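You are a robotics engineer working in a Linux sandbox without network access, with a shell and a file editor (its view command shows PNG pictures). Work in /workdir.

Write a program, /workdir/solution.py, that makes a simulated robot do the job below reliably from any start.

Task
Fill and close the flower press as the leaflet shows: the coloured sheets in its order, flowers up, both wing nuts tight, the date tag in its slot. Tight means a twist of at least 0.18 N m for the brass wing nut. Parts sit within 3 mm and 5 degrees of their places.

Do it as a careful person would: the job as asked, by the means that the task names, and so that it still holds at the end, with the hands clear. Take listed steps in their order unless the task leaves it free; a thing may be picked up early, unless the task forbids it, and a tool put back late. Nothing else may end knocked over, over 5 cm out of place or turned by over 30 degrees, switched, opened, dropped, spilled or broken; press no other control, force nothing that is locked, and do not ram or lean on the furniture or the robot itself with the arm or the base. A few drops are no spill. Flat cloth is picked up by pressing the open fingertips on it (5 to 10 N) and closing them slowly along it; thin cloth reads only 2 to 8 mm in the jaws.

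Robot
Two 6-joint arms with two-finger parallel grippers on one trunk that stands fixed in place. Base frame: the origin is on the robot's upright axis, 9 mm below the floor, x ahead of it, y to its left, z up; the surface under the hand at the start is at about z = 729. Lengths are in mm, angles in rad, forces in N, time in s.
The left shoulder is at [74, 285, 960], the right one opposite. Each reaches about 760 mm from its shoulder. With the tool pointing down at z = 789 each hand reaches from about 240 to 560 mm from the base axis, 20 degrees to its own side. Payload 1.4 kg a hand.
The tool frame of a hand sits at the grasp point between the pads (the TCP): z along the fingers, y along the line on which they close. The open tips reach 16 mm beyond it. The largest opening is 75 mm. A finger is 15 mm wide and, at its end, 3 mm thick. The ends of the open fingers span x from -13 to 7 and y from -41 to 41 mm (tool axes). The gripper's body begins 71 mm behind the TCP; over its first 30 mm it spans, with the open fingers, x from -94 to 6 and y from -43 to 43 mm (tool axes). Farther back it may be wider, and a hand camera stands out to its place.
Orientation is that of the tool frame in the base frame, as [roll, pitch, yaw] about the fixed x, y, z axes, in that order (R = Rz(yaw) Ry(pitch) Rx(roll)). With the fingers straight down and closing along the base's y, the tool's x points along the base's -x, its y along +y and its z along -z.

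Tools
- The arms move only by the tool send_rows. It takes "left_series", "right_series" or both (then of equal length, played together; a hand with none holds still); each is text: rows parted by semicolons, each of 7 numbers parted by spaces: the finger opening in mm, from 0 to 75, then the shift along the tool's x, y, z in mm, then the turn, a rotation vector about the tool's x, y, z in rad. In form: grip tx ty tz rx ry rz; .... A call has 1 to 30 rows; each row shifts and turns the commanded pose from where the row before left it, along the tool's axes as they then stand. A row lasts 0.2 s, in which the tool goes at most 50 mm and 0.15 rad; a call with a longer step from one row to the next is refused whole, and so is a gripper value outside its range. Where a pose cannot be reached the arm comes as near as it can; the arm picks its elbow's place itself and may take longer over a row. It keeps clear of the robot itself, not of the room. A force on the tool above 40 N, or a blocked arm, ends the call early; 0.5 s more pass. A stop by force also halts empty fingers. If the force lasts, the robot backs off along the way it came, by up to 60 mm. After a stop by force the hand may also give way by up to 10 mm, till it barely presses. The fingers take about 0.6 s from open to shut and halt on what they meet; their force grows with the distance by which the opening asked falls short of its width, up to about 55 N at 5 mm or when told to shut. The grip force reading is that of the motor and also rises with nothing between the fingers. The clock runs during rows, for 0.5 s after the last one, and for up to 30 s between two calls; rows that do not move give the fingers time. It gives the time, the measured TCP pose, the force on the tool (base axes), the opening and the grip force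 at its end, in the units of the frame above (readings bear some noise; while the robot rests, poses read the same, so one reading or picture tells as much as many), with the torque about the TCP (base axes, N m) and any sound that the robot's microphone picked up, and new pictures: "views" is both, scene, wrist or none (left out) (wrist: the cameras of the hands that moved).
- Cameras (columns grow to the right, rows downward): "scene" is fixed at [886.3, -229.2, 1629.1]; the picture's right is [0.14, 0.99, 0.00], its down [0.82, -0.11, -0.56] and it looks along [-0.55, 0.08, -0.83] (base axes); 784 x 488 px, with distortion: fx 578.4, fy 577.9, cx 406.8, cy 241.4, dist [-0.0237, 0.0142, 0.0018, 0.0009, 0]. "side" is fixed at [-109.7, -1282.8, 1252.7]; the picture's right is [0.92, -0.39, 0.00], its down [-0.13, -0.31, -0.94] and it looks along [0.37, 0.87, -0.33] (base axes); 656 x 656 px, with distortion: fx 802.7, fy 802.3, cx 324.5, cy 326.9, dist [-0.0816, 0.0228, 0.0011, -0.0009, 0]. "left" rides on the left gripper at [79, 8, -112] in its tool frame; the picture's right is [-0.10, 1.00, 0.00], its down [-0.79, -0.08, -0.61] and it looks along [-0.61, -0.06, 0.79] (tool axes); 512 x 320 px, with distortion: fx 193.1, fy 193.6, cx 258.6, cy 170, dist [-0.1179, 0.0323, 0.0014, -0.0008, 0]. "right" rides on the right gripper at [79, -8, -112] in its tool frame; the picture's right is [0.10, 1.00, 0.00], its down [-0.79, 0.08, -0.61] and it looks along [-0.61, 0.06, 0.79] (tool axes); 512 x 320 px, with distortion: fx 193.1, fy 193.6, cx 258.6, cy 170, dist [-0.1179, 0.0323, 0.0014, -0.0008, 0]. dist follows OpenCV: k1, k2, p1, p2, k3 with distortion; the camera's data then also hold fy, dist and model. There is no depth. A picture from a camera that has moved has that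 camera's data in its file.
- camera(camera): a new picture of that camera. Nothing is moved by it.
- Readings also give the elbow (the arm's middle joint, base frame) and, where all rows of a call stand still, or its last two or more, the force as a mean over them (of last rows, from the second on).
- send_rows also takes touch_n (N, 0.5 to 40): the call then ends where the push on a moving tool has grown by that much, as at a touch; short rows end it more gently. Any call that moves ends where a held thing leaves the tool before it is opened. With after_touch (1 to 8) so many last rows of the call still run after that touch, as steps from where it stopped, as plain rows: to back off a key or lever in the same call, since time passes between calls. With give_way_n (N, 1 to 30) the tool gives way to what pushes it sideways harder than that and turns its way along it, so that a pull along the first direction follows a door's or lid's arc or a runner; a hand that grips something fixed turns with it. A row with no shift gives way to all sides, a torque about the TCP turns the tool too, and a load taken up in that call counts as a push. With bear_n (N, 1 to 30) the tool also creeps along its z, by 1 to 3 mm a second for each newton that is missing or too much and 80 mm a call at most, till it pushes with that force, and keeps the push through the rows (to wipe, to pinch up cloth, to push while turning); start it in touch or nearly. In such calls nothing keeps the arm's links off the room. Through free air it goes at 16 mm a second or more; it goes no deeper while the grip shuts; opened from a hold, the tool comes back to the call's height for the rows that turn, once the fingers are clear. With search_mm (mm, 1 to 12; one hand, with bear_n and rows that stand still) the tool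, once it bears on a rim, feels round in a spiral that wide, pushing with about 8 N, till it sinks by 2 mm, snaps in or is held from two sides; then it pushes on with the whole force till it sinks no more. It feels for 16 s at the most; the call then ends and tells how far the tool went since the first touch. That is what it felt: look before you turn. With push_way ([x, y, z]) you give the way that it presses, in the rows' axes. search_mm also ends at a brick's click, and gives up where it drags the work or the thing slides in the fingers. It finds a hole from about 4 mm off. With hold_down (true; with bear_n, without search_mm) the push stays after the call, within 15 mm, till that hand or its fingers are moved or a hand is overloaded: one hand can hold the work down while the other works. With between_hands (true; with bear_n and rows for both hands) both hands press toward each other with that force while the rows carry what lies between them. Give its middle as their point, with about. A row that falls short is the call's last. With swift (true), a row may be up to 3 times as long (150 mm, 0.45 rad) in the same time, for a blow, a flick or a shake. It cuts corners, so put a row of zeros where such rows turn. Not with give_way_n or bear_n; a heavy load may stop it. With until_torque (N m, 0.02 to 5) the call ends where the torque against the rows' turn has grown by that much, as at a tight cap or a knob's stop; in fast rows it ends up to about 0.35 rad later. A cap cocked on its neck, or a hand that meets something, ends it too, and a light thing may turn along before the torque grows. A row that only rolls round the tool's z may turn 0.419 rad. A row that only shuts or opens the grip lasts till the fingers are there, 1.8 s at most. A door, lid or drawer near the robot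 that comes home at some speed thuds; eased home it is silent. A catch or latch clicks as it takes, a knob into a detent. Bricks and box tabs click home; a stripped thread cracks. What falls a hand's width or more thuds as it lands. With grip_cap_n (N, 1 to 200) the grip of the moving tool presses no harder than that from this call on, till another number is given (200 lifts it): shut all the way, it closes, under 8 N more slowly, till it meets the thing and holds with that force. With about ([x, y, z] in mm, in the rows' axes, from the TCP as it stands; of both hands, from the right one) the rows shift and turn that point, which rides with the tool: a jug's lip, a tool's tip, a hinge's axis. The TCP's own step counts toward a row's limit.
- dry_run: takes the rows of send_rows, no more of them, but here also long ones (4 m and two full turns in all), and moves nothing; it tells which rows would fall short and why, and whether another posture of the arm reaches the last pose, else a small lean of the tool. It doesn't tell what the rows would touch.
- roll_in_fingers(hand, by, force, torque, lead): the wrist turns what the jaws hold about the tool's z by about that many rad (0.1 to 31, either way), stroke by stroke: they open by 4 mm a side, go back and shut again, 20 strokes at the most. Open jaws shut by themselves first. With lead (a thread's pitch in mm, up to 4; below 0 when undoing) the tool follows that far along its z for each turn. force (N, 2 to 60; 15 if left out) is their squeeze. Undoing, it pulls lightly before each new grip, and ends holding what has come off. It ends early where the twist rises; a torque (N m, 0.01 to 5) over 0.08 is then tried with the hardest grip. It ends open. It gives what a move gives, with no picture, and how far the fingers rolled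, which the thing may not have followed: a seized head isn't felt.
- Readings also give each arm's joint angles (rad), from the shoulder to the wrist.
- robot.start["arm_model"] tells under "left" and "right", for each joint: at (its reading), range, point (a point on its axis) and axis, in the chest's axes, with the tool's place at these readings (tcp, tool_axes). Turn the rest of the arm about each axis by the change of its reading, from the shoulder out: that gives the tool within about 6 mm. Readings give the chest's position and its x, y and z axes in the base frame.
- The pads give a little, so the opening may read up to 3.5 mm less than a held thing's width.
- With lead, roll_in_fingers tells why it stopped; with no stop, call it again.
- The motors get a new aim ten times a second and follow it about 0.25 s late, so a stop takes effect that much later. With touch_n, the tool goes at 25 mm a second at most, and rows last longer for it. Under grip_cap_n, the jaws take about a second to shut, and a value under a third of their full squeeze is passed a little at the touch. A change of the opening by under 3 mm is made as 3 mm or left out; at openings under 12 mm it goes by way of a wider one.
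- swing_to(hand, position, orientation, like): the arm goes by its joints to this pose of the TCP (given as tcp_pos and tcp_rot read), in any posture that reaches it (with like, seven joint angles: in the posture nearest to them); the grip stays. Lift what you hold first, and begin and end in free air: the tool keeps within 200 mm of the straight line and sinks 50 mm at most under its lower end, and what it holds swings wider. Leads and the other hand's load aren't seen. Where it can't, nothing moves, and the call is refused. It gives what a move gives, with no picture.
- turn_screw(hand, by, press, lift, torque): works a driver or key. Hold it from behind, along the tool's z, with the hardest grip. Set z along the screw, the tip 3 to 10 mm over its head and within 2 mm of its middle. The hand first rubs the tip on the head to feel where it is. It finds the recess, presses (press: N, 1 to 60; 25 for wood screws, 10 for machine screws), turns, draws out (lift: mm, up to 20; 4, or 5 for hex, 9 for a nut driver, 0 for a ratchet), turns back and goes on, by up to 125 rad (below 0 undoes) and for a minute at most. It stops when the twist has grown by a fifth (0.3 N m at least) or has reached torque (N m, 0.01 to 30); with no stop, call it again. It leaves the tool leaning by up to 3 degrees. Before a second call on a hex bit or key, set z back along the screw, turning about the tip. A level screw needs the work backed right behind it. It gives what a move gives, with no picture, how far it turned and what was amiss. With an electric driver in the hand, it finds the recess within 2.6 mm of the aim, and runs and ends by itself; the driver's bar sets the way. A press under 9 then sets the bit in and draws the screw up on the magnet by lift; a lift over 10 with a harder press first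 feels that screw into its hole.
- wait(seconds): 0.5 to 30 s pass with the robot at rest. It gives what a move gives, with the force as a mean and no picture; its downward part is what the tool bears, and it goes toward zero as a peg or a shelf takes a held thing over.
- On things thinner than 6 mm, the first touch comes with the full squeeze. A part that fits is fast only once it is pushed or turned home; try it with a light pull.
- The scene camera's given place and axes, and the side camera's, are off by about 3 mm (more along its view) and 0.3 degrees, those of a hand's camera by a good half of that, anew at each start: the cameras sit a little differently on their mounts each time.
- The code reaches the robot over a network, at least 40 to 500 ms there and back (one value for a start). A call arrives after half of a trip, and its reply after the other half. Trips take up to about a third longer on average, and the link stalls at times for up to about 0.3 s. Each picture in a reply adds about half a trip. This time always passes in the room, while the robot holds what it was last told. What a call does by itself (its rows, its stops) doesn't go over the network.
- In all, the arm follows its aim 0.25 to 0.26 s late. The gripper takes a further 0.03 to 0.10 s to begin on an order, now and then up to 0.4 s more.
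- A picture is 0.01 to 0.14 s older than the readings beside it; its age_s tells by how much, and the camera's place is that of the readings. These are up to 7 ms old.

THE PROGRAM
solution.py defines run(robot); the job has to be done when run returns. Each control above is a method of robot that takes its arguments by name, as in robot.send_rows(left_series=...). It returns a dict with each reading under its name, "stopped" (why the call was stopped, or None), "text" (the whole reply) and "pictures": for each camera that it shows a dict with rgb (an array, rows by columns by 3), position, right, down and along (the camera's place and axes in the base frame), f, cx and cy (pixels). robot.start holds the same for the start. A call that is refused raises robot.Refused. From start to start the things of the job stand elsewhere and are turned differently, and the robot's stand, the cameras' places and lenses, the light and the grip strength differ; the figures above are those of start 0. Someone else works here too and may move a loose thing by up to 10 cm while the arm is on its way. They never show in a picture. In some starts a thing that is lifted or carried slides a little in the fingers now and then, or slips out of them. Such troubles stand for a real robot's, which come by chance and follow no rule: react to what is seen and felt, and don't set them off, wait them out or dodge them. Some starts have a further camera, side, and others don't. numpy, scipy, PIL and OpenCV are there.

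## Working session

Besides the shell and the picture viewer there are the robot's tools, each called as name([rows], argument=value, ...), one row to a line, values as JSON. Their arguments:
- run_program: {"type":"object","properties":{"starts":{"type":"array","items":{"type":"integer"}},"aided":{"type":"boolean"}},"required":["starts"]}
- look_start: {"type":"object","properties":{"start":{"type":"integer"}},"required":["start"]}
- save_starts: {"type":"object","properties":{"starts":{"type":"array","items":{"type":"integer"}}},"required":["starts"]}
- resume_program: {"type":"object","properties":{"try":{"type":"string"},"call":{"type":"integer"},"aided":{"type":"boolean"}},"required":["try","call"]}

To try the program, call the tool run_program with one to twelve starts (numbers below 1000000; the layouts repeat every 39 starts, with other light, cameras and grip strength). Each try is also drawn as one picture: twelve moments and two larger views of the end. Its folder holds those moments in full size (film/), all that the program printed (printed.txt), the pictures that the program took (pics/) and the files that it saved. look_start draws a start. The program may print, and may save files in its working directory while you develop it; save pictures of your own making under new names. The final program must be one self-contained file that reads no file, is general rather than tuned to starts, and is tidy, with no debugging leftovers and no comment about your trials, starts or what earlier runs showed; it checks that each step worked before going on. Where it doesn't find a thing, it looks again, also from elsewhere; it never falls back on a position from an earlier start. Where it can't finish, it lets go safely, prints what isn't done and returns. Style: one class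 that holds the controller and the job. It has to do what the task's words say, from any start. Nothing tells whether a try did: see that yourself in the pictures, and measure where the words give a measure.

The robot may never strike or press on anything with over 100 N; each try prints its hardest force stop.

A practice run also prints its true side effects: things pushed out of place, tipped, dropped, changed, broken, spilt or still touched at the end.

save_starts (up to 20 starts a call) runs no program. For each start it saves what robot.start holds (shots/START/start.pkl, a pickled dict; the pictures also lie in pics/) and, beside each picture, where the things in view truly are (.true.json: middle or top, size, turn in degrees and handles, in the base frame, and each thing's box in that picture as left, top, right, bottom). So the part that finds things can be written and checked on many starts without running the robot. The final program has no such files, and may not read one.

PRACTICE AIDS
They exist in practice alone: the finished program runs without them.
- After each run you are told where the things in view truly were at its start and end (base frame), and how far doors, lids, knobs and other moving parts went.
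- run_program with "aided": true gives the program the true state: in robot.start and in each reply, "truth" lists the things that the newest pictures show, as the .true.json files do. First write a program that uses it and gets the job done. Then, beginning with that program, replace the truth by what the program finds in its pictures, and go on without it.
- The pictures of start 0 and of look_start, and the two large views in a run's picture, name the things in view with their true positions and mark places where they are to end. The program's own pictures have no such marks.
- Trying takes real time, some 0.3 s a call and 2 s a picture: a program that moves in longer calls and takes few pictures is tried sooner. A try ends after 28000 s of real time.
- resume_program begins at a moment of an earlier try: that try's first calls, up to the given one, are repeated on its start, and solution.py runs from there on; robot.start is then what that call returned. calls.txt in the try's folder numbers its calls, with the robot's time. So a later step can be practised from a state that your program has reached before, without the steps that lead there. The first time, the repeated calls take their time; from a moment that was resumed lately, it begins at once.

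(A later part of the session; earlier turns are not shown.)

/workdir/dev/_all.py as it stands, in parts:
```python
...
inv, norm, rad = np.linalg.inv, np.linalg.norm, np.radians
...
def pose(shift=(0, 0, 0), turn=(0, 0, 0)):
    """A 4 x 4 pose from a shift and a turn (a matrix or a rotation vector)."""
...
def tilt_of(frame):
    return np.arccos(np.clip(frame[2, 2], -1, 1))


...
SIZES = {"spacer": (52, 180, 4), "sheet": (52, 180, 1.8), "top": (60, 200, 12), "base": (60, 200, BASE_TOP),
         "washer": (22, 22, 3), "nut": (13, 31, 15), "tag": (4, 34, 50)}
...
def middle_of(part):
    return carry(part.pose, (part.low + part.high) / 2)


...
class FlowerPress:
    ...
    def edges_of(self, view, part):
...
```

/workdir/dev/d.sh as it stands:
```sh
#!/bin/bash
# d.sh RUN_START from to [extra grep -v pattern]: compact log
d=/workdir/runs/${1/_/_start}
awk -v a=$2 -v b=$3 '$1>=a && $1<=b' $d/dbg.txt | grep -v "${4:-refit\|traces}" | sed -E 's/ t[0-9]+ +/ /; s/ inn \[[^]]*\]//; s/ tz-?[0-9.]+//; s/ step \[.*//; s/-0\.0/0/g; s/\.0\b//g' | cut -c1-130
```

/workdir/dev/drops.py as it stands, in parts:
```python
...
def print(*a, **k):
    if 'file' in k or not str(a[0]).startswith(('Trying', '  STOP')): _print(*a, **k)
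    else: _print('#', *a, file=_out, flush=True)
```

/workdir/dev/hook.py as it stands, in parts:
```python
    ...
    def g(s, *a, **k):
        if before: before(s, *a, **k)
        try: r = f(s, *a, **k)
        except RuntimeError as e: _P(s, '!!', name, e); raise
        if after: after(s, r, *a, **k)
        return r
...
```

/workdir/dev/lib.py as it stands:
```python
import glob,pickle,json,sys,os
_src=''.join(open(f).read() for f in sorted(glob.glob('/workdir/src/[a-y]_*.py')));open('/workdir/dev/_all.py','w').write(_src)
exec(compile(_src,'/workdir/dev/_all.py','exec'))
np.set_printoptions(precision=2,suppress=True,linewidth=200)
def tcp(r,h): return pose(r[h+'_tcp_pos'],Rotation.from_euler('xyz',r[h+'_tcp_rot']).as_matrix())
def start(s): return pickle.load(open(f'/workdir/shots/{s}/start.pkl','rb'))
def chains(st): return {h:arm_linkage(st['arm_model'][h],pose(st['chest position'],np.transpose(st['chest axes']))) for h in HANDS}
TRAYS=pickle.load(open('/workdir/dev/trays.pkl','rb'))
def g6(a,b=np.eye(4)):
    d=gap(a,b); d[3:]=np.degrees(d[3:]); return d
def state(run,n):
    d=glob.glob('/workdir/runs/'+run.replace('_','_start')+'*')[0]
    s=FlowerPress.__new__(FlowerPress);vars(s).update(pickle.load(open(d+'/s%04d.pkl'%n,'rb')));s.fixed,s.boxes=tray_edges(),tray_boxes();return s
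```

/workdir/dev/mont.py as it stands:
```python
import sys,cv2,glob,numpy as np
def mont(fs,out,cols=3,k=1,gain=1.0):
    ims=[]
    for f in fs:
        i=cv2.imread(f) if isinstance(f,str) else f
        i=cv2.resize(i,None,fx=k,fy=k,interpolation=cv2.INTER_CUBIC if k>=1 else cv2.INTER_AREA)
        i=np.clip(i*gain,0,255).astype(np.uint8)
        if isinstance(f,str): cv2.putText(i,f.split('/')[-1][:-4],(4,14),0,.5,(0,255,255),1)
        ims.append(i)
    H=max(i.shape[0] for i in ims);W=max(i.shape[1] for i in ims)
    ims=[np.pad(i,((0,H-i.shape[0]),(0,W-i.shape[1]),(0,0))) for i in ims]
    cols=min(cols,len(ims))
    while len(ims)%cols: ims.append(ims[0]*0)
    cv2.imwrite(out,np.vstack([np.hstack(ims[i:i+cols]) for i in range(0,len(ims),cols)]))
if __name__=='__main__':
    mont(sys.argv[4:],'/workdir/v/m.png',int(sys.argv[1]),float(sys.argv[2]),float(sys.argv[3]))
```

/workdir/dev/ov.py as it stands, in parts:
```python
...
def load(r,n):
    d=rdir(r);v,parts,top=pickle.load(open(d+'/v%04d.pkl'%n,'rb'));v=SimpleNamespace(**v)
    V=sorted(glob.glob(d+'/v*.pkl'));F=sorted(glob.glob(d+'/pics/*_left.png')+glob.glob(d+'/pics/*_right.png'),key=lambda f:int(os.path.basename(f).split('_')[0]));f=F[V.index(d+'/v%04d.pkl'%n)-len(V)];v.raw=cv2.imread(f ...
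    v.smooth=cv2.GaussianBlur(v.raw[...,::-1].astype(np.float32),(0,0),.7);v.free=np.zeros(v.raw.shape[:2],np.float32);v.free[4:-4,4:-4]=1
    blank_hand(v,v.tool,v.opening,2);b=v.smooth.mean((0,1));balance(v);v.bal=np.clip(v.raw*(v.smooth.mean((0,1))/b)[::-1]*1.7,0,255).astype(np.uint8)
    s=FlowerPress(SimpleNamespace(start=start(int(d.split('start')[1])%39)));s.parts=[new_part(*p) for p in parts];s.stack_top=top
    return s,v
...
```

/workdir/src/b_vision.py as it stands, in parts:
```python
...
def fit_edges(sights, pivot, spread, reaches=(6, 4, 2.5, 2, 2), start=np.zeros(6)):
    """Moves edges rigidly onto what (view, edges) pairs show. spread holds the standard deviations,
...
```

```bash
cd /workdir/dev && cat zz.py ov.py; ./d.sh 033_178 331 380 traces
```

```text
# zz.py RUN kind r k n...: zoom on a part, raw and with overlay
from ov import *
a=sys.argv[1:];r,k=int(a[2]),int(a[3]);A=[];B=[]
for n in map(int,a[4:]):
    s,v=load(a[0],n);p=min((p for p in s.parts if p.kind==a[1]),key=lambda p:norm(p.pose[:3,3]-v.tool[:3,3]));c=project(v,carry(p.pose,(0,0,p.high[2]*.3)))
    B.append(draw(s,v,k,(*c,r)));s.fixed=s.fixed[:1];im=draw(s,v,k,(*c,r),[]);cv2.putText(im,str(n),(4,14),0,.5,(0,255,255),1);A.append(im)
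mont(A+B,'/workdir/v/m.png',len(A))
from lib import *
from mont import mont
def rdir(r): return glob.glob('/workdir/runs/%s*'%r)[0] if '_' not in r else glob.glob('/workdir/runs/%s_start%s'%tuple(r.split('_')))[0]
def load(r,n):
    d=rdir(r);v,parts,top=pickle.load(open(d+'/v%04d.pkl'%n,'rb'));v=SimpleNamespace(**v)
    V=sorted(glob.glob(d+'/v*.pkl'));F=sorted(glob.glob(d+'/pics/*_left.png')+glob.glob(d+'/pics/*_right.png'),key=lambda f:int(os.path.basename(f).split('_')[0]));f=F[V.index(d+'/v%04d.pkl'%n)-len(V)];v.raw=cv2.imread(f)
    v.smooth=cv2.GaussianBlur(v.raw[...,::-1].astype(np.float32),(0,0),.7);v.free=np.zeros(v.raw.shape[:2],np.float32);v.free[4:-4,4:-4]=1
    blank_hand(v,v.tool,v.opening,2);b=v.smooth.mean((0,1));balance(v);v.bal=np.clip(v.raw*(v.smooth.mean((0,1))/b)[::-1]*1.7,0,255).astype(np.uint8)
    s=FlowerPress(SimpleNamespace(start=start(int(d.split('start')[1])%39)));s.parts=[new_part(*p) for p in parts];s.stack_top=top
    return s,v
def draw(s,v,k=2,box=None,only=None):
    im=cv2.resize(v.bal,None,fx=k,fy=k,interpolation=cv2.INTER_CUBIC)
    E=[(s.in_view(v,s.fixed),(0,255,0))]+[(s.edges_of(v,p),(255,255,0) if p.state in('loose','placed') else (255,0,255)) for p in s.parts if (only is None or any(p is q for q in only)) and not(p.state=='lost' and not p.pose[:3,3].any())]
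    for e,c in E:
        if len(e):
            px=project(v,e[:,:3])
            for p in px[sample(v.free,px)>.99]: cv2.circle(im,tuple(((p+.5)*k).astype(int).tolist()),1,c,-1)
    if box: x,y,r=box;im=np.pad(im,((r*k,r*k),(r*k,r*k),(0,0)))[int(y)*k:(int(y)+2*r)*k,int(x)*k:(int(x)+2*r)*k]
    return im.copy()
if __name__=='__main__':
    a=sys.argv[1:];z=a[1].startswith('z');ims=[]
    for n in map(int,a[1+z:]):
        s,v=load(a[0],n);r=int(a[1][1:]) if z else 0
        im=draw(s,v,max(1,150//r),(*project(v,carry(v.tool,(0,0,12))),r)) if z else draw(s,v,2 if len(a)<3 else 1)
        cv2.putText(im,str(n),(4,14),0,.5,(0,255,255),1);ims.append(im)
    mont(ims,'/workdir/v/m.png',4 if z else 2)
331 look r [1.1 26 69.7 90.2 34.2 -0.1] n138 0.57 o73.7 F [0 0.8 -2.4]
331 refit top [0 0.3 42.5 -0.2 0.1 0.2] n90 0.97
331 refit top [0.1 0.3 41.2 0 0 0.6] n69 0.75
331 seated True [0.1 0.3 41.2 0 0 0.6]
331 ===== washer
331 approach left washer [-113 53.2 22.4 -90 -12 0] 36 
335 look l [-113.8 52.4 48 -90 -11.5 -0.2] n172 0.96 o36 F [-1.8 1.6 1.1]
335 refit washer [-113.4 54.8 9 0 0 0] n49 1.00
335 refitW washer [-113.4 54.8 9 0 0 -0.3] n49 1.00
337 look l [-112.6 51.5 33.3 -90 -11.8 -0.1] n155 0.94 o36 F [-5 5.6 0.1]
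337 refit washer [-113.4 54.8 9 0 0 0] n49 1.00
337 refitW washer [-113.4 54.8 9 0 0 1.2] n49 1.00
339 look l [-112.9 53.9 35.5 -90.1 -11.9 -0.2] n156 0.96 o36 F [-3.8 4.8 1.9]
339 refit washer [-113.3 54.7 9 0 0 0] n49 1.00
339 refitW washer [-113.3 54.6 9 0 0 -1.1] n49 1.00
339 shift [0 0 -13.2]
341 grip 0 21.3 16.3
342 look l [-114 55.5 18.6 -90.2 -12.3 0.2] n114 0.93 o21.3 F [0.4 -1.2 0.1]
342 shift [0 0 20]
344 look l [-110.9 52 39.4 -90.2 -11.7 -0.3] n166 0.97 o21.3 F [1.4 -2.1 0.1]
344 refit washer [-110.9 51.1 29.8 -0.6 -0.3 -0.3] n18 0.69
344 refitW washer [-111 50.5 27.3 2.5 -0.2 -0.3] n20 0.77
344 insert [-1.6 77.1 87.7 -150 -12 0]
346 look l [-1.7 81.6 99.8 -149.9 -12 0.7] n366 0.94 o21.2 F [-0.6 -0.1 0.5]
346 refit washer [-2.4 81.3 90.1 0.2 0.7 -59.9] n18 0.69
346 refitW washer [-2.2 81.3 90 -0.1 0.8 -59.8] n18 0.72
346 refit top [-0.4 -0.5 41.2 0 0 -0.1] n62 0.91
348 look l [2.7 75.5 89.1 -149.9 -12.3 -0.6] n347 0.94 o21.2 F [0.4 -0.8 0.1]
348 refit washer [2.2 75 79.4 -0.2 -0.6 -59.9] n2 0.08
348 refitW washer [-4.4 71.2 82.2 0 -0.8 -59.9] n10 0.40
348 refit top [-0.7 0 41.2 0 0 0.1] n49 0.73
350 look l [5.1 83.4 85.9 -150.1 -11.9 0.2] n337 0.96 o21.2 F [-2.6 3.1 0.3]
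350 refit washer [-2.2 79.1 79.1 0.1 0.1 -60.1] n6 0.24
350 refitW washer [-2.2 79.1 79.1 0.1 0.1 -60.1] n7 0.28
350 refit top [-0.8 -0.5 41.2 0 0 0.3] n38 0.77
352 look l [5.2 81.7 85.2 -149.7 -12 0] n335 0.96 o21.2 F [-3.1 1.9 0.1]
352 refit washer [-2 77.4 78.4 0 -0.1 -59.6] n6 0.24
352 refitW washer [-2 77.4 78.4 0 -0.1 -59.6] n6 0.24
352 refit top [-0.8 -0.6 41.2 0 0 0.4] n35 0.74
352 sink washer 8.5 [-0.7 0 4.1 -0.7 0 4.1]
352 shift [0 0 -12.6]
354 look l [8.1 82 76.8 -149.6 -12.6 -0.4] n325 0.97 o21.3 F [-5.1 4.8 2.7]
354 refit washer [0.9 77.7 69.9 0.4 -0.8 -59.6] n0 0.00
354 refitW washer [7.8 81.9 67.1 -2.2 1.1 -60] n25 1.00
354 sunk True [9.1 4.5 -7.2 9.1 4.5 -7.2] F [-5.1 4.8 2.7]
354 shift [0 0 -4.9]
355 pre-open [8.3 81 71.2 -149.7 -12.4 -0.5] F [-1.7 2.5 2.1] T [0.01 0.01 0.05]
356 grip 36 36.1 0.1
356 shift [0 0 20]
358 look l [6.3 83.3 81.2 -149.6 -12 0.2] n323 0.94 o36.3 F [-0.3 0.7 -1.5]
358 refit washer [0 78 53.2 0 0 -60.1] n0 0.00
358 seated False [8 80.8 61.5 -2.5 1.1 -60.1]
361 look l [-18.5 77.5 115.7 0 24.7 0.2] n351 0.97 o75 F [-4.9 4.5 -1]
361 refit washer [0 78 53.2 0 0 -60.1] n7 0.31
361 seated False [8 80.8 61.5 -2.5 1.1 -60.1]
363 look l [-7 92.2 113.7 -60 24.8 -0.1] n256 0.93 o75 F [-2 0.9 0.2]
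363 refit washer [0 78 53.2 0 0 -60.1] n5 0.22
363 seated False [8 80.8 61.5 -2.5 1.1 -60.1]
363 ===== washer
363 find washer
365 look l [-64.5 75.2 104.9 -120.4 -0.2 -0.5] n294 0.98 o75 F [-0.7 0.8 1.8]
368 look l [-0.7 75.2 102.9 30.3 24.7 0.5] n301 0.98 o75 F [0.6 -1 2.1]
368 refit washer [11.7 82.5 53.1 0 0 12.4] n46 0.84
368 recognise True washer [11.7 82.5 53.1 0 0 12.4] tilt 0
368 approach left washer [9.9 80.8 69.5 -137.6 -12 0] 36 
371 look l [12.8 84.7 96.5 -137.6 -12.3 0.4] n338 0.97 o36 F [-6.2 5.4 0.5]
371 refit washer [11.7 82.5 53.1 0 0 12.4] n4 0.16
371 refitW washer [11.7 82.5 53.1 0 0 12.4] n9 0.34
371 !! approach the washer isn't where it was
371 !! advance the washer isn't where it was
371 ===== washer
371 find washer
373 look l [-12.4 92.2 132.4 -29.7 24.8 0.2] n334 0.93 o75 F [-0.3 -0.7 2.2]
375 look l [12.2 93.7 100.4 -90.3 24.4 -0.3] n218 0.83 o75 F [0.2 -0.5 1.7]
375 refit washer [11.6 81.9 53.1 0 0 0.5] n38 0.79
375 recognise True washer [11.6 81.9 53.1 0 0 0.5] tilt 0
375 approach left washer [9.5 80.7 69.5 -149.5 -12 0] 36 
377 look l [8 79.4 97.5 -149.4 -11.6 -0.6] n359 0.96 o36 F [-0.9 -0.1 1.4]
377 refit washer [11.6 81.9 53.1 0 0 0.5] n9 0.35
377 refitW washer [10.7 82.1 53.1 0 0 0.5] n16 0.60
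379 look l [9 81.7 80.9 -149.7 -12.1 0] n315 0.96 o36 F [-2.9 3 1.2]
379 refit washer [10.7 82.1 53.1 0 0 0.5] n1 0.06
379 refitW washer [10.7 82.1 53.1 0 0 0.5] n2 0.10
379 !! approach the washer isn't where it was
379 !! advance the washer isn't where it was
379 ===== washer
379 find washer
```

```bash
cd /workdir/dev && python3 zz.py 033_193 washer 30 4 304 306 310 312 326 330 && cp ../v/m.png ../v/m1.png && python3 zz.py 033_178 washer 30 4 344 346 348 352 354 371 && python3 -c "
import cv2,numpy as np
a=cv2.imread('/workdir/v/m1.png');b=cv2.imread('/workdir/v/m.png');cv2.imwrite('/workdir/v/m.png',np.vstack([a,b]))"; cat ../src/b_vision.py
```

```text
# ---------------------------------------------------------------- pictures and edges

# Pictures are balanced so that the tray is of this grey; colours are given relative to it.
GREY = 60.0
COLOURS = {"wood": (1.53, 1.11, 0.8), "pale": (1.58, 1.29, 1.03), "yellow": (1.67, 1.48, 0.9),
           "green": (1.28, 1.51, 1.2), "pink": (1.76, 1.22, 1.51), "blue": (1.23, 1.42, 1.85),
           "red": (0.87, 0.32, 0.31), "brass": (1.02, 0.77, 0.31), "light": (1.5, 1.5, 1.5), "dark": (0.3, 0.3, 0.3)}


def view_of(picture):
    rgb = np.asarray(picture["rgb"], np.float32)
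    free = np.zeros(rgb.shape[:2], np.float32)
    free[4:-4, 4:-4] = 1
    axes = np.transpose([picture["right"], picture["down"], picture["along"]])
    return SimpleNamespace(
        smooth=cv2.GaussianBlur(rgb, (0, 0), 0.7), free=free,
        pose=pose(picture["position"], Rotation.from_matrix(axes).as_matrix()),
        focal=np.array([picture["f"], picture.get("fy", picture["f"])]),
        centre=np.array([picture["cx"], picture["cy"]]),
        lens=np.array(picture.get("dist", np.zeros(5)), float))


def project(view, points):
    """Pixels of points; those behind the camera or far to its side go off the picture."""
    local = (np.asarray(points, float) - view.pose[:3, 3]) @ view.pose[:3, :3]
    depth = np.maximum(local[..., 2], np.hypot(local[..., 0], local[..., 1]) / 2.6 + 1e-6)
    x, y = local[..., 0] / depth, local[..., 1] / depth
    k1, k2, p1, p2, k3 = view.lens
    r = x * x + y * y
    gain = 1 + r * (k1 + r * (k2 + r * k3))
    return np.stack([x * gain + 2 * p1 * x * y + p2 * (r + 2 * x * x),
                     y * gain + p1 * (r + 2 * y * y) + 2 * p2 * x * y], -1) * view.focal + view.centre


def on_level(view, pixels, z):
    """Where the rays through these pixels meet the level z."""
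    matrix = np.array([[view.focal[0], 0, view.centre[0]], [0, view.focal[1], view.centre[1]], [0, 0, 1]])
    plain = cv2.undistortPointsIter(np.reshape(pixels, (-1, 1, 2)).astype(float), matrix, view.lens,
                                    None, None, (cv2.TERM_CRITERIA_COUNT, 20, 0))[:, 0]
    rays = np.c_[plain, np.ones(len(plain))] @ view.pose[:3, :3].T
    return view.pose[:3, 3] + rays * (z - view.pose[2, 3]) / np.minimum(rays[:, 2:], -1e-3)


def sample(image, pixels):
    shape = pixels.shape[:-1]
    grid = np.clip(pixels, -9, 9999).astype(np.float32).reshape(shape[0], -1, 2)
    return cv2.remap(image, grid, None, cv2.INTER_LINEAR).reshape(shape + image.shape[2:])


def hue_distance(colours, wanted):
    return norm((colours + 2) / (colours.sum(-1, keepdims=True) + 6) - wanted / wanted.sum(-1, keepdims=True), axis=-1)


def edge_line(points, colour, side=0.0, face=(0, 0, 1), step=4.0, trim=1.5):
    """Samples along the rim of a face, which lies to the left of the line. A row holds the place,
    the tangent, the outward way, the colour and the height of the wall under the rim."""
    points, rows = np.asarray(points, float), []
    for a, b in zip(points[:-1], points[1:]):
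        length = norm(b - a)
        along = (b - a) / length
        count = max(1, int((length - 2 * trim) / step + 0.437))
        for s in trim + (np.arange(count) + 0.5) / count * (length - 2 * trim):
            rows.append(np.r_[a + along * s, along, np.cross(along, face), COLOURS[colour], side])
    return np.array(rows)


def level_line(points, z, colour, side=0.0, **spacing):
    return edge_line([(x, y, z) for x, y in points], colour, side, **spacing)


def rectangle(x0, x1, y0, y1):
    return [(x1, y0), (x1, y1), (x0, y1), (x0, y0), (x1, y0)]


def circle(radius, count, x=0.0, y=0.0):
    angles = np.linspace(0, 2 * np.pi, count + 1)
    return np.c_[np.cos(angles), np.sin(angles)] * radius / np.cos(np.pi / count) + (x, y)


def carry_edges(frame, edges):
    out = edges.copy()
    out[:, :9] = (edges[:, :9].reshape(-1, 3) @ frame[:3, :3].T).reshape(-1, 9)
    out[:, :3] += frame[:3, 3]
    return out


def outline(view, frame, pieces, colour):
    """Edge samples along the outline of convex bodies as this camera sees them."""
    corners = [carry(frame, piece) for piece in pieces]
    pixels = [project(view, points).astype(np.float32) for points in corners]
    orders = [cv2.convexHull(p, clockwise=True, returnPoints=False)[:, 0] for p in pixels]
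    toward = view.pose[:3, 3] - frame[:3, 3]
    lines = []
    for k, order in enumerate(orders):
        edges = edge_line(corners[k][np.r_[order, order[0]]], colour, face=toward / norm(toward), step=1.5, trim=0)
        others = [pixels[j][orders[j]] for j in range(len(pieces)) if j != k]
        lines.append(edges[[all(cv2.pointPolygonTest(hull, tuple(beside), True) < -0.5 for hull in others)
                            for beside in project(view, edges[:, :3] + edges[:, 6:9])]])
    return np.vstack(lines)


def window(view, marks, place, size):
    """A small picture of the marks around a place, and the view that goes with it."""
    scale = 36 * ((place - view.pose[:3, 3]) @ view.pose[:3, 2]) / (size * view.focal[0])
    offset = 32 - scale * project(view, place)
    zoomed = SimpleNamespace(pose=view.pose, lens=view.lens, focal=view.focal * scale, centre=view.centre * scale + offset)
    return zoomed, cv2.warpAffine(marks, np.c_[np.eye(2) * scale, offset], (64, 64))


def covered(view, marks, frame, pieces):
    """The sum of the marks under the silhouette of convex bodies."""
    mask = np.zeros(marks.shape, np.uint8)
    for piece in pieces:
        corners = np.clip(project(view, carry(frame, piece)) * 16, -1e5, 1e5).astype(np.int32)
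        cv2.fillConvexPoly(mask, cv2.convexHull(corners), 1, shift=4)
    return (marks * mask).sum()


def hidden_by(eye, points, frame, low, high):
    """Which points a box hides from the eye."""
    start = carry(inv(frame), eye)
    ray = carry(inv(frame), points) - start + 1e-9
    a, b = (low - start) / ray, (high - start) / ray
    enter, leave = np.minimum(a, b).max(1), np.maximum(a, b).min(1)
    return (enter < leave) & (enter < 1) & (leave > 0)


def edge_pixels(view, edges):
    """Pixels and outward normals of edge samples, how far each is to be trusted, and its flow: the
    pixels that it goes along its normal for each mm along x, y and z."""
    pixels = project(view, edges[:, :3])
    slope = np.stack([project(view, edges[:, :3] + 0.01 * axis) - pixels for axis in np.eye(3)], 2) * 100
    along = np.einsum("nij,nj->ni", slope, edges[:, 3:6])
    length = norm(along, axis=1) + 1e-9
    normals = along[:, ::-1] * (1, -1) / length[:, None]
    normals *= np.sign(np.einsum("ni,nij,nj->n", normals, slope, edges[:, 6:9]))[:, None]
    flow = np.einsum("ni,nij->nj", normals, slope)
    wall = np.clip(-flow[:, 2] * edges[:, 12], 0, 3)
    trust = (sample(view.free, pixels) > 0.99) * np.minimum(length, 1) / (1 + wall ** 2)
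    return pixels, normals, trust, flow


def edge_slopes(view, edges, pixels, normals, offsets):
    """How sharply each sample's colour ends, at offsets half a pixel apart along its normal."""
    offsets = np.r_[offsets[0] - 0.5, offsets, offsets[-1] + 0.5]
    line = pixels[:, None] + offsets[:, None] * normals[:, None]
    across = (normals[:, ::-1] * (1, -1))[:, None]
    colours = sum(sample(view.smooth, line + k * across) for k in (-1.2, 0, 1.2)) / 3
    change, wanted = colours[:, :-2] - colours[:, 2:], edges[:, None, 9:12]
    fading = (change * (wanted - 0.9)).sum(2) / norm(wanted - 0.9, axis=2)
    hue = hue_distance(colours, wanted)
    paling = (hue[:, 2:] - hue[:, :-2]) * colours[:, 1:-1].sum(2)
    # Shiny brass is bright or dark by turns, but always yellower than what lies behind it.
    on_dark = np.clip((45 - colours[:, -1:].mean(2)) / 15, 0, 1)
    brass = np.maximum(change @ (0.1, 0.6, -1) + on_dark * (change @ (0.5, 0.2, 0)), np.minimum(-change.mean(2), paling))
    return np.select([(wanted == COLOURS[name]).all(2) for name in ("brass", "red")], [brass, change @ (1.5, -2, 0)],
                     np.minimum(norm(change, axis=2), 2 * np.maximum(fading, paling)))


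def edge_offsets(view, edges, pixels, normals, reach):
    """The offset and the strength (0 to 1) of the best edge near each sample."""
    offsets = np.arange(-reach - 0.5, reach + 0.51, 0.5)
    slopes = edge_slopes(view, edges, pixels, normals, offsets)
    before, here, after = slopes[:, :-2], slopes[:, 1:-1], slopes[:, 2:]
    score = here * ((here >= before) & (here > after)) * np.exp(-0.5 * (offsets[1:-1] / reach) ** 2)
    best = np.arange(len(edges)), score.argmax(1)
    bend = np.minimum(before[best] - 2 * here[best] + after[best], -1e-6)
    fine = np.clip(0.25 * (before[best] - after[best]) / bend, -0.5, 0.5)
    return offsets[best[1] + 1] + fine, np.clip((score[best] - 2) / 6, 0, 1)


def about(pivot, step):
    """The motion that turns about a pivot and shifts."""
    return pose(np.add(pivot, step[:3]), step[3:6]) @ pose(np.negative(pivot))


def fit_edges(sights, pivot, spread, reaches=(6, 4, 2.5, 2, 2), start=np.zeros(6)):
    """Moves edges rigidly onto what (view, edges) pairs show. spread holds the standard deviations,
    or the covariance, of the shift and of the turn about the pivot."""
    spread = np.asarray(spread, float)
    prior = np.eye(7) / 0.1 ** 2
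    prior[:6, :6] = inv(spread) if spread.ndim == 2 else np.diag(spread ** -2)
    state = np.r_[start, 0.0]  # The last entry is how far blur swells all outlines, in pixels.
    for reach in reaches:
        motion, parts = about(pivot, state), []
        for view, edges in sights:
            if len(edges):
                edges = carry_edges(motion, edges)
                pixels, normals, trust, flow = edge_pixels(view, edges)
                offset, strength = edge_offsets(view, edges, pixels + state[6] * normals, normals, reach)
                lever = edges[:, :3] - pivot - state[:3]
                parts.append(np.c_[flow, np.cross(lever, flow), np.ones(len(flow)), offset, strength, trust])
        rows = np.vstack(parts + [np.zeros((1, 10))])
        jacobian, (offset, strength, trust) = rows[:, :7], rows[:, 7:].T
        step = np.zeros(7)
        for k in range(8):
            width = max(0.8, 0.6 * reach * 0.8 ** k)
            weight = trust * strength / (1 + ((offset - jacobian @ step) / width) ** 2) ** 2
            weight /= max(0.5, reach / 4) ** 2
            information = jacobian.T @ (jacobian * weight[:, None])
            step = np.linalg.solve(information + prior, jacobian.T @ (weight * offset) - prior @ state)
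        state = state + step
    found = (trust * (strength > 0.1) * (abs(offset - jacobian @ step) < 1)).sum()
    return SimpleNamespace(step=state[:6], motion=about(pivot, state), found=found, seen=trust.sum(),
                           share=found / max(trust.sum(), 1e-6), swell=state[6],
                           covariance=inv(information + prior)[:6, :6])


def best_start(sights, pivot, steps, reach):
    """Of some small steps, the one that lays the edges best onto the picture's."""
    score = np.zeros(len(steps))
    offsets = np.arange(-reach, reach + 0.1, 0.5)
    for view, edges in sights:
        pixels, normals, trust, flow = edge_pixels(view, edges)
        use = np.flatnonzero(trust > 0)
        use = use[::len(use) // 400 + 1]
        if len(use):
            slopes = np.clip(edge_slopes(view, edges[use], pixels[use], normals[use], offsets) - 2, 0, 8)
            slopes = cv2.GaussianBlur(slopes, (21, 1), 4)
            slopes[:, [0, -1]] = 0
            jacobian = np.c_[flow[use], np.cross(edges[use, :3] - pivot, flow[use])]
            index = np.clip(2 * (jacobian @ steps.T + reach) + 0.5, 0, len(offsets) - 1).astype(int)
            score += np.take_along_axis(slopes, index, 1).sum(0)
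    return steps[score.argmax()]
```

View /workdir/v/m.png

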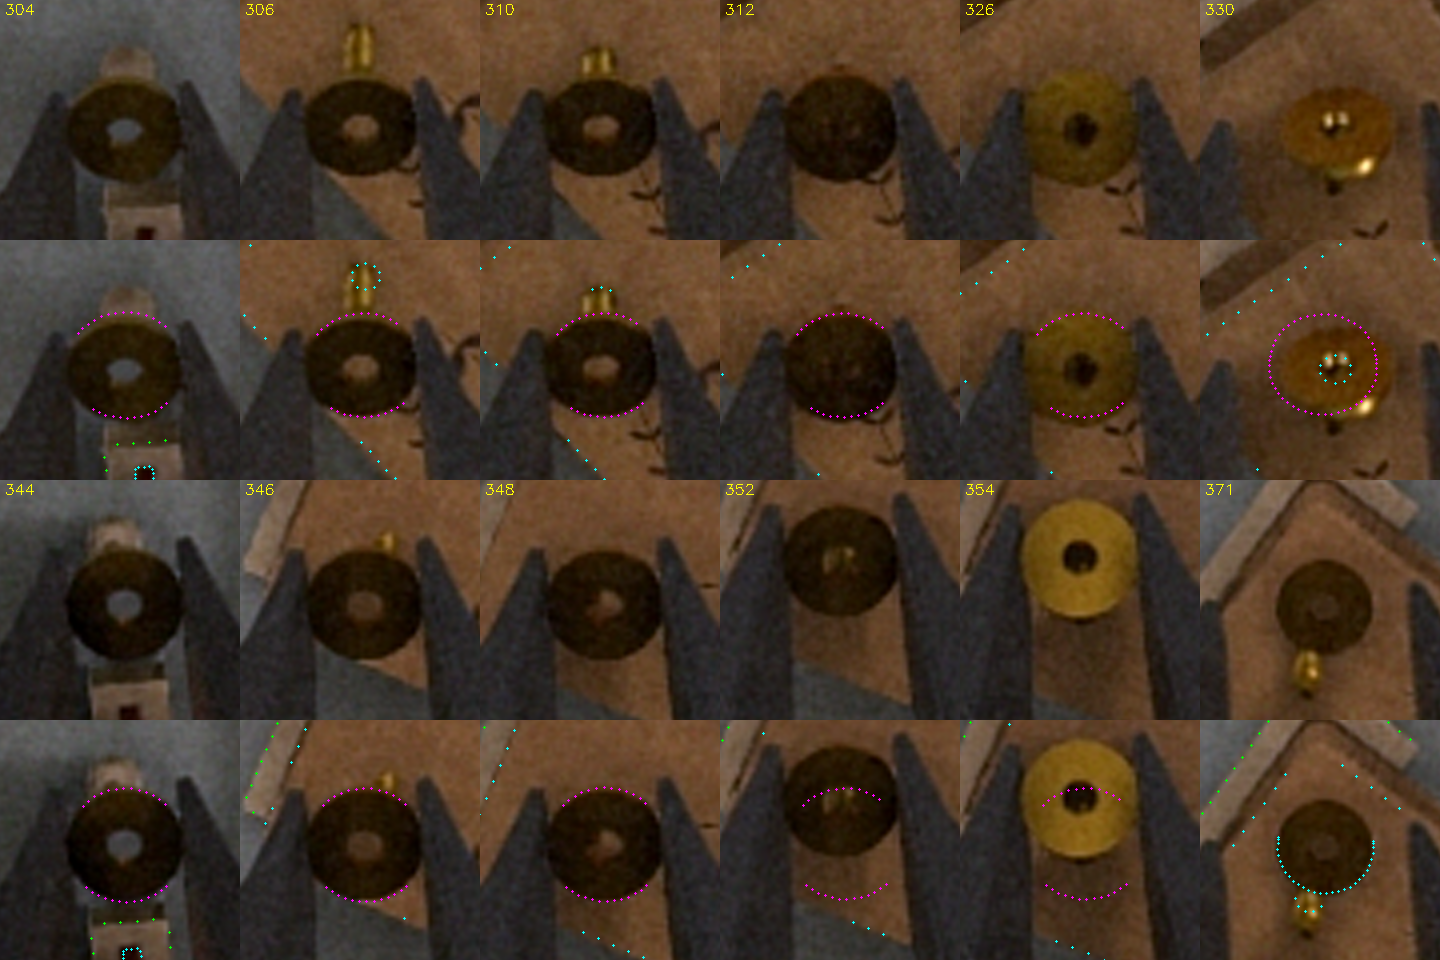

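```bash
cd /workdir/dev && cat > t_slide.py <<'EOF'
from lib import *
for d in sorted(sum((glob.glob('/workdir/runs/%s*'%a) for a in sys.argv[1:]),[])):
    prev=None;o=[]
    for f in sorted(glob.glob(d+'/v*.pkl')):
        v,parts,top=pickle.load(open(f,'rb'));h=[(i,p) for i,p in enumerate(parts) if p[3]=='held']
        if not h or v.get('hold') is None: prev=None;continue
        i,p=h[0];c=pose((0,0,SIZES[p[0]][2]/2))
        if prev and prev[0]==i and prev[3]>0:
            pad=inv(prev[1])@pose((0,0,10));g=g6(v['hold']@pad,prev[1]@pad)
            if norm(g[:3])>2.2 or norm(g[3:])>6: o.append('%s@%d[%s]p%.0f'%(p[0][:3],prev[2],' '.join('%.0f'%x for x in g).replace('-0','0'),180-np.degrees(tilt_of(v['tool']))))
        prev=(i,v['hold'],int(f[-8:-4]),prev[3]+1 if prev and prev[0]==i else 0)
    print(d.split('/')[-1].replace('start',''),' '.join(o))
EOF
python3 t_slide.py 030 031 032_start1[1-4]? 033 | grep -v "_10[0-9][0-9]"; for k in washer nut tag; do echo $k; cat ../runs/03[13]*/dbg.txt | grep -A6 "sink $k" | grep sunk | sed -E 's/.*sunk (.)[a-z]+ \[[^ ]+ [^ ]+ ([^ ]+) .*F \[[^ ]+ [^ ]+ ([^ ]+)\]/\1\2\/\3/' | tr '\n' ' '; echo; done; cat t_watch.py
```

```text
030_102 
030_89 
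030_93 
030_95 
031_118 she@273[-7 0 -2 0 -6 0]p18 she@295[8 0 0 0 5 0]p9 was@527[-3 0 2 0 4 0]p3 tag@877[-2 0 0 0 0 0]p24
031_122 spa@63[-2 0 -4 0 -1 0]p12 she@143[0 0 5 0 0 0]p0 she@235[0 0 5 -2 -1 0]p1 spa@317[-2 0 -3 0 -1 0]p24 nut@425[3 0 -5 1 -9 0]p12
031_127 spa@37[-4 0 -4 0 -1 0]p24 nut@383[2 0 -4 0 -5 0]p11 nut@426[2 0 -4 0 -4 -1]p11
031_133 
032_119 
032_121 
032_125 nut@613[-4 0 1 -1 -4 0]p21
032_147 
033_156 top@262[1 0 -3 -1 1 0]p2
033_160 
033_169 top@389[1 0 2 -2 9 3]p53 nut@596[-4 0 4 1 1 0]p2
033_178 was@348[-7 0 -4 0 0 0]p12 nut@463[1 0 1 2 -7 0]p12
033_182 spa@319[1 0 4 0 -2 0]p22 was@460[-2 0 2 0 4 0]p8 nut@515[0 0 -1 5 -5 0]p7 tag@950[1 0 2 0 0 0]p25 tag@952[-2 0 0 0 0 0]p24
033_186 was@292[-3 0 2 0 6 0]p5 was@296[6 0 4 0 7 0]p12 was@317[-2 0 2 -1 3 0]p3
033_187 spa@200[1 0 -5 0 0 0]p24 spa@269[0 0 -3 0 0 0]p12
033_193 was@304[-3 0 3 0 -1 0]p0 was@340[-2 0 -2 0 0 0]p0 nut@381[0 0 -1 0 -18 0]p1
washer
T-9.1/1.8 T-7.5/1.3 T-7.3/1.6 T-9.0/1.8 T-7.5/0.8 T-8.0/1.4 T-8.2/1.4 T-5.2/0.9 T-9.7/1.4 T-8.1/1.4 T-8.4/2.0 T-8.7/1.2 T-8.5/0.8 T-8.4/1.8 T-7.2/2.7 T-7.1/1.3 T-7.5/1.7 T-9.7/1.8 T-6.2/5.8 T-9.4/1.7 T-7.0/1.4 T-7.2/1.6 F-4.4/7.4 F-4.4/7.3 T-5.6/6.8 T-8.3/2.0 
nut
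T-4.5/2.0 T-7.0/0.9 T-5.5/1.6 T-5.9/0.7 T-6.1/1.7 T-6.7/0.9 T-4.2/2.0 T-7.5/0.0 T-7.0/1.8 T-6.7/1.5 T-6.0/0.9 T-7.0/1.1 T-4.5/1.4 T-5.7/2.1 T-7.5/0.4 T-8.7/0.5 T-7.5/0.5 T-6.9/1.5 T-6.5/1.8 T-8.7/2.3 T-5.9/1.6 T-8.6/0.6 
tag
T-6.9/6.4 T-8.0/2.7 T-8.6/4.5 F0.6/12.7 T-9.2/2.0 T-8.8/6.6 T-6.9/1.0 T-7.4/1.8 T-7.4/5.0 F2.2/11.1 T-7.0/3.5 T-8.2/0.9 T-7.2/1.8 F-1.3/10.0 F-1.4/12.3 F-1.4/12.7 F-1.4/11.6 F-1.4/14.1 F-1.5/10.0 F-1.5/12.9 F-1.4/14.0 F-1.4/13.1 F0.9/17.7 T-8.2/1.5 
# replay steady fits of held / loose small parts: t_watch.py RUN kind from to
from ov import *
r,kind,a,b=sys.argv[1],sys.argv[2],int(sys.argv[3]),int(sys.argv[4]);o=[]
for f in sorted(glob.glob(rdir(r)+'/v*.pkl')):
    n=int(f[-8:-4])
    if a<=n<=b:
        s,v=load(r,n)
        for p in s.parts:
            if p.kind==kind and p.state=='held':
                s.refit(p,[v],(.3,.3,.3,.01,.01,.01));o.append('%d:%.2f/%d'%(n,p.fit.share,p.fit.seen))
print(' '.join(o))
```

```bash
cd /workdir/dev && cat > t_brass.py <<'EOF'
import ov
from ov import *
import lib
if not os.path.exists('/tmp/brass.pkl'):
    D=[]
    for d in sorted(glob.glob('/workdir/runs/03[13]*')+glob.glob('/workdir/runs/032_start1[1-4]?')):
        r=d.split('/')[-1].replace('start','');c=0
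        for f in sorted(glob.glob(d+'/v*.pkl')):
            v,parts,top=pickle.load(open(f,'rb'));n=int(f[-8:-4])
            near=[(norm(p[2][:3,3]-v['tool'][:3,3]),i) for i,p in enumerate(parts) if p[1]=='brass' and p[3]!='lost']
            if not near or min(near)[0]>50: continue
            i=min(near)[1];c+=1
            if parts[i][0]=='nut' and parts[i][3]=='placed' and c%8: continue
            s,v=load(r,n);p=s.parts[i];e=s.edges_of(v,p);del v.raw,v.bal;v.smooth=v.smooth.astype(np.float16);v.free=v.free.astype(np.uint8)
            if len(e)>10: D.append((r,n,p.kind+' '+p.state,v,e,middle_of(p)))
    pickle.dump(D,open('/tmp/brass.pkl','wb'))
D=pickle.load(open('/tmp/brass.pkl','rb'))
src=open('/workdir/src/b_vision.py').read();f=src[src.index('def edge_slopes'):src.index('def edge_offsets')]
old=[l for l in f.split('\n') if l.startswith('    brass =')][0]
A='change @ (0.1, 0.6, -1) + on_dark * (change @ (0.5, 0.2, 0))'
for var in sys.argv[1:]:
    exec(f.replace(old,'    dark = -change.mean(2); mid = colours[:, 1:-1].mean(2)\n    brass = np.maximum(%s, %s)'%(A,var)) if var!='-' else f,vars(lib))
    R={};rng=np.random.default_rng(0)
    for r,n,k,v0,e,m in D:
        v=SimpleNamespace(**{**vars(v0),'smooth':v0.smooth.astype(np.float32),'free':v0.free.astype(np.float32)})
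        a=fit_edges([(v,e)],m,(1,1,1,.1,.1,.05),(5,3.5,2.5,2))
        t=rng.uniform(0,6.28);e2=e.copy();o=(v.pose[:3,0]*np.cos(t)+v.pose[:3,1]*np.sin(t))*rng.uniform(8,14);e2[:,:3]+=o
        b=fit_edges([(v,e2)],m+o,(.6,.6,.6,.03,.03,.05),(5,3.5,2.5,2))
        R.setdefault(k,[]).append((a.share,b.share*(b.found>8),norm(a.step[:3])))
    print(var)
    for k in sorted(R):
        x=np.array(R[k]);print('  %-14s n%3d true'%(k,len(x)),np.percentile(x[:,0],(3,10,25,50)),'false',np.percentile(x[:,1],(50,90,98)),'step',np.percentile(x[:,2],(50,90)))
EOF
time python3 t_brass.py - "np.minimum(dark, 4*paling)" "np.minimum(dark, 3*paling+0.4*dark)" "np.minimum(dark, 3*paling+dark*(60-mid)/20)"
```

```text
-
  nut held       n261 true [0.43 0.7  0.81 0.91] false [0.   0.29 0.41] step [0.39 1.26]
  nut loose      n118 true [0.53 0.67 0.87 0.95] false [0.   0.29 0.36] step [0.55 1.14]
  nut placed     n131 true [0.53 0.61 0.66 0.71] false [0.15 0.3  0.39] step [0.7  1.15]
  washer held    n206 true [0.08 0.35 0.79 0.92] false [0.   0.   0.26] step [0.3  0.86]
  washer loose   n 87 true [0.14 0.48 0.95 1.  ] false [0.  0.  0.2] step [0.88 1.28]
  washer placed  n 29 true [0.2  0.27 0.36 0.47] false [0.   0.39 0.51] step [0.89 1.95]
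np.minimum(dark, 4*paling)
  nut held       n261 true [0.6  0.74 0.82 0.91] false [0.   0.31 0.46] step [0.42 1.15]
  nut loose      n118 true [0.54 0.68 0.81 0.92] false [0.   0.32 0.38] step [0.61 1.16]
  nut placed     n131 true [0.52 0.6  0.67 0.72] false [0.18 0.3  0.43] step [0.72 1.16]
  washer held    n206 true [0.37 0.77 0.85 0.92] false [0.   0.25 0.34] step [0.38 1.07]
  washer loose   n 87 true [0.18 0.8  0.98 1.  ] false [0.   0.2  0.29] step [0.82 1.24]
  washer placed  n 29 true [0.38 0.46 0.57 0.61] false [0.   0.46 0.61] step [1.79 2.3 ]
np.minimum(dark, 3*paling+0.4*dark)
  nut held       n261 true [0.66 0.74 0.82 0.91] false [0.   0.32 0.46] step [0.39 1.17]
  nut loose      n118 true [0.52 0.68 0.83 0.92] false [0.   0.31 0.41] step [0.6  1.17]
  nut placed     n131 true [0.52 0.6  0.66 0.72] false [0.19 0.31 0.41] step [0.74 1.17]
  washer held    n206 true [0.4  0.8  0.85 0.92] false [0.   0.25 0.34] step [0.38 1.1 ]
  washer loose   n 87 true [0.16 0.8  0.98 1.  ] false [0.   0.2  0.27] step [0.82 1.24]
  washer placed  n 29 true [0.39 0.49 0.57 0.61] false [0.   0.46 0.63] step [1.73 2.27]
np.minimum(dark, 3*paling+dark*(60-mid)/20)
  nut held       n261 true [0.67 0.75 0.82 0.91] false [0.   0.34 0.47] step [0.4  1.13]
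  nut loose      n118 true [0.49 0.64 0.81 0.93] false [0.   0.32 0.46] step [0.55 1.14]
  nut placed     n131 true [0.53 0.61 0.66 0.71] false [0.19 0.32 0.44] step [0.72 1.12]
  washer held    n206 true [0.37 0.8  0.88 0.94] false [0.   0.27 0.36] step [0.56 1.24]
  washer loose   n 87 true [0.18 0.84 0.98 1.  ] false [0.   0.21 0.26] step [0.79 1.26]
  washer placed  n 29 true [0.41 0.53 0.6  0.64] false [0.   0.45 0.67] step [1.63 2.2 ]
real	1m50.933s
user	1m44.493s
sys	0m5.418s
```

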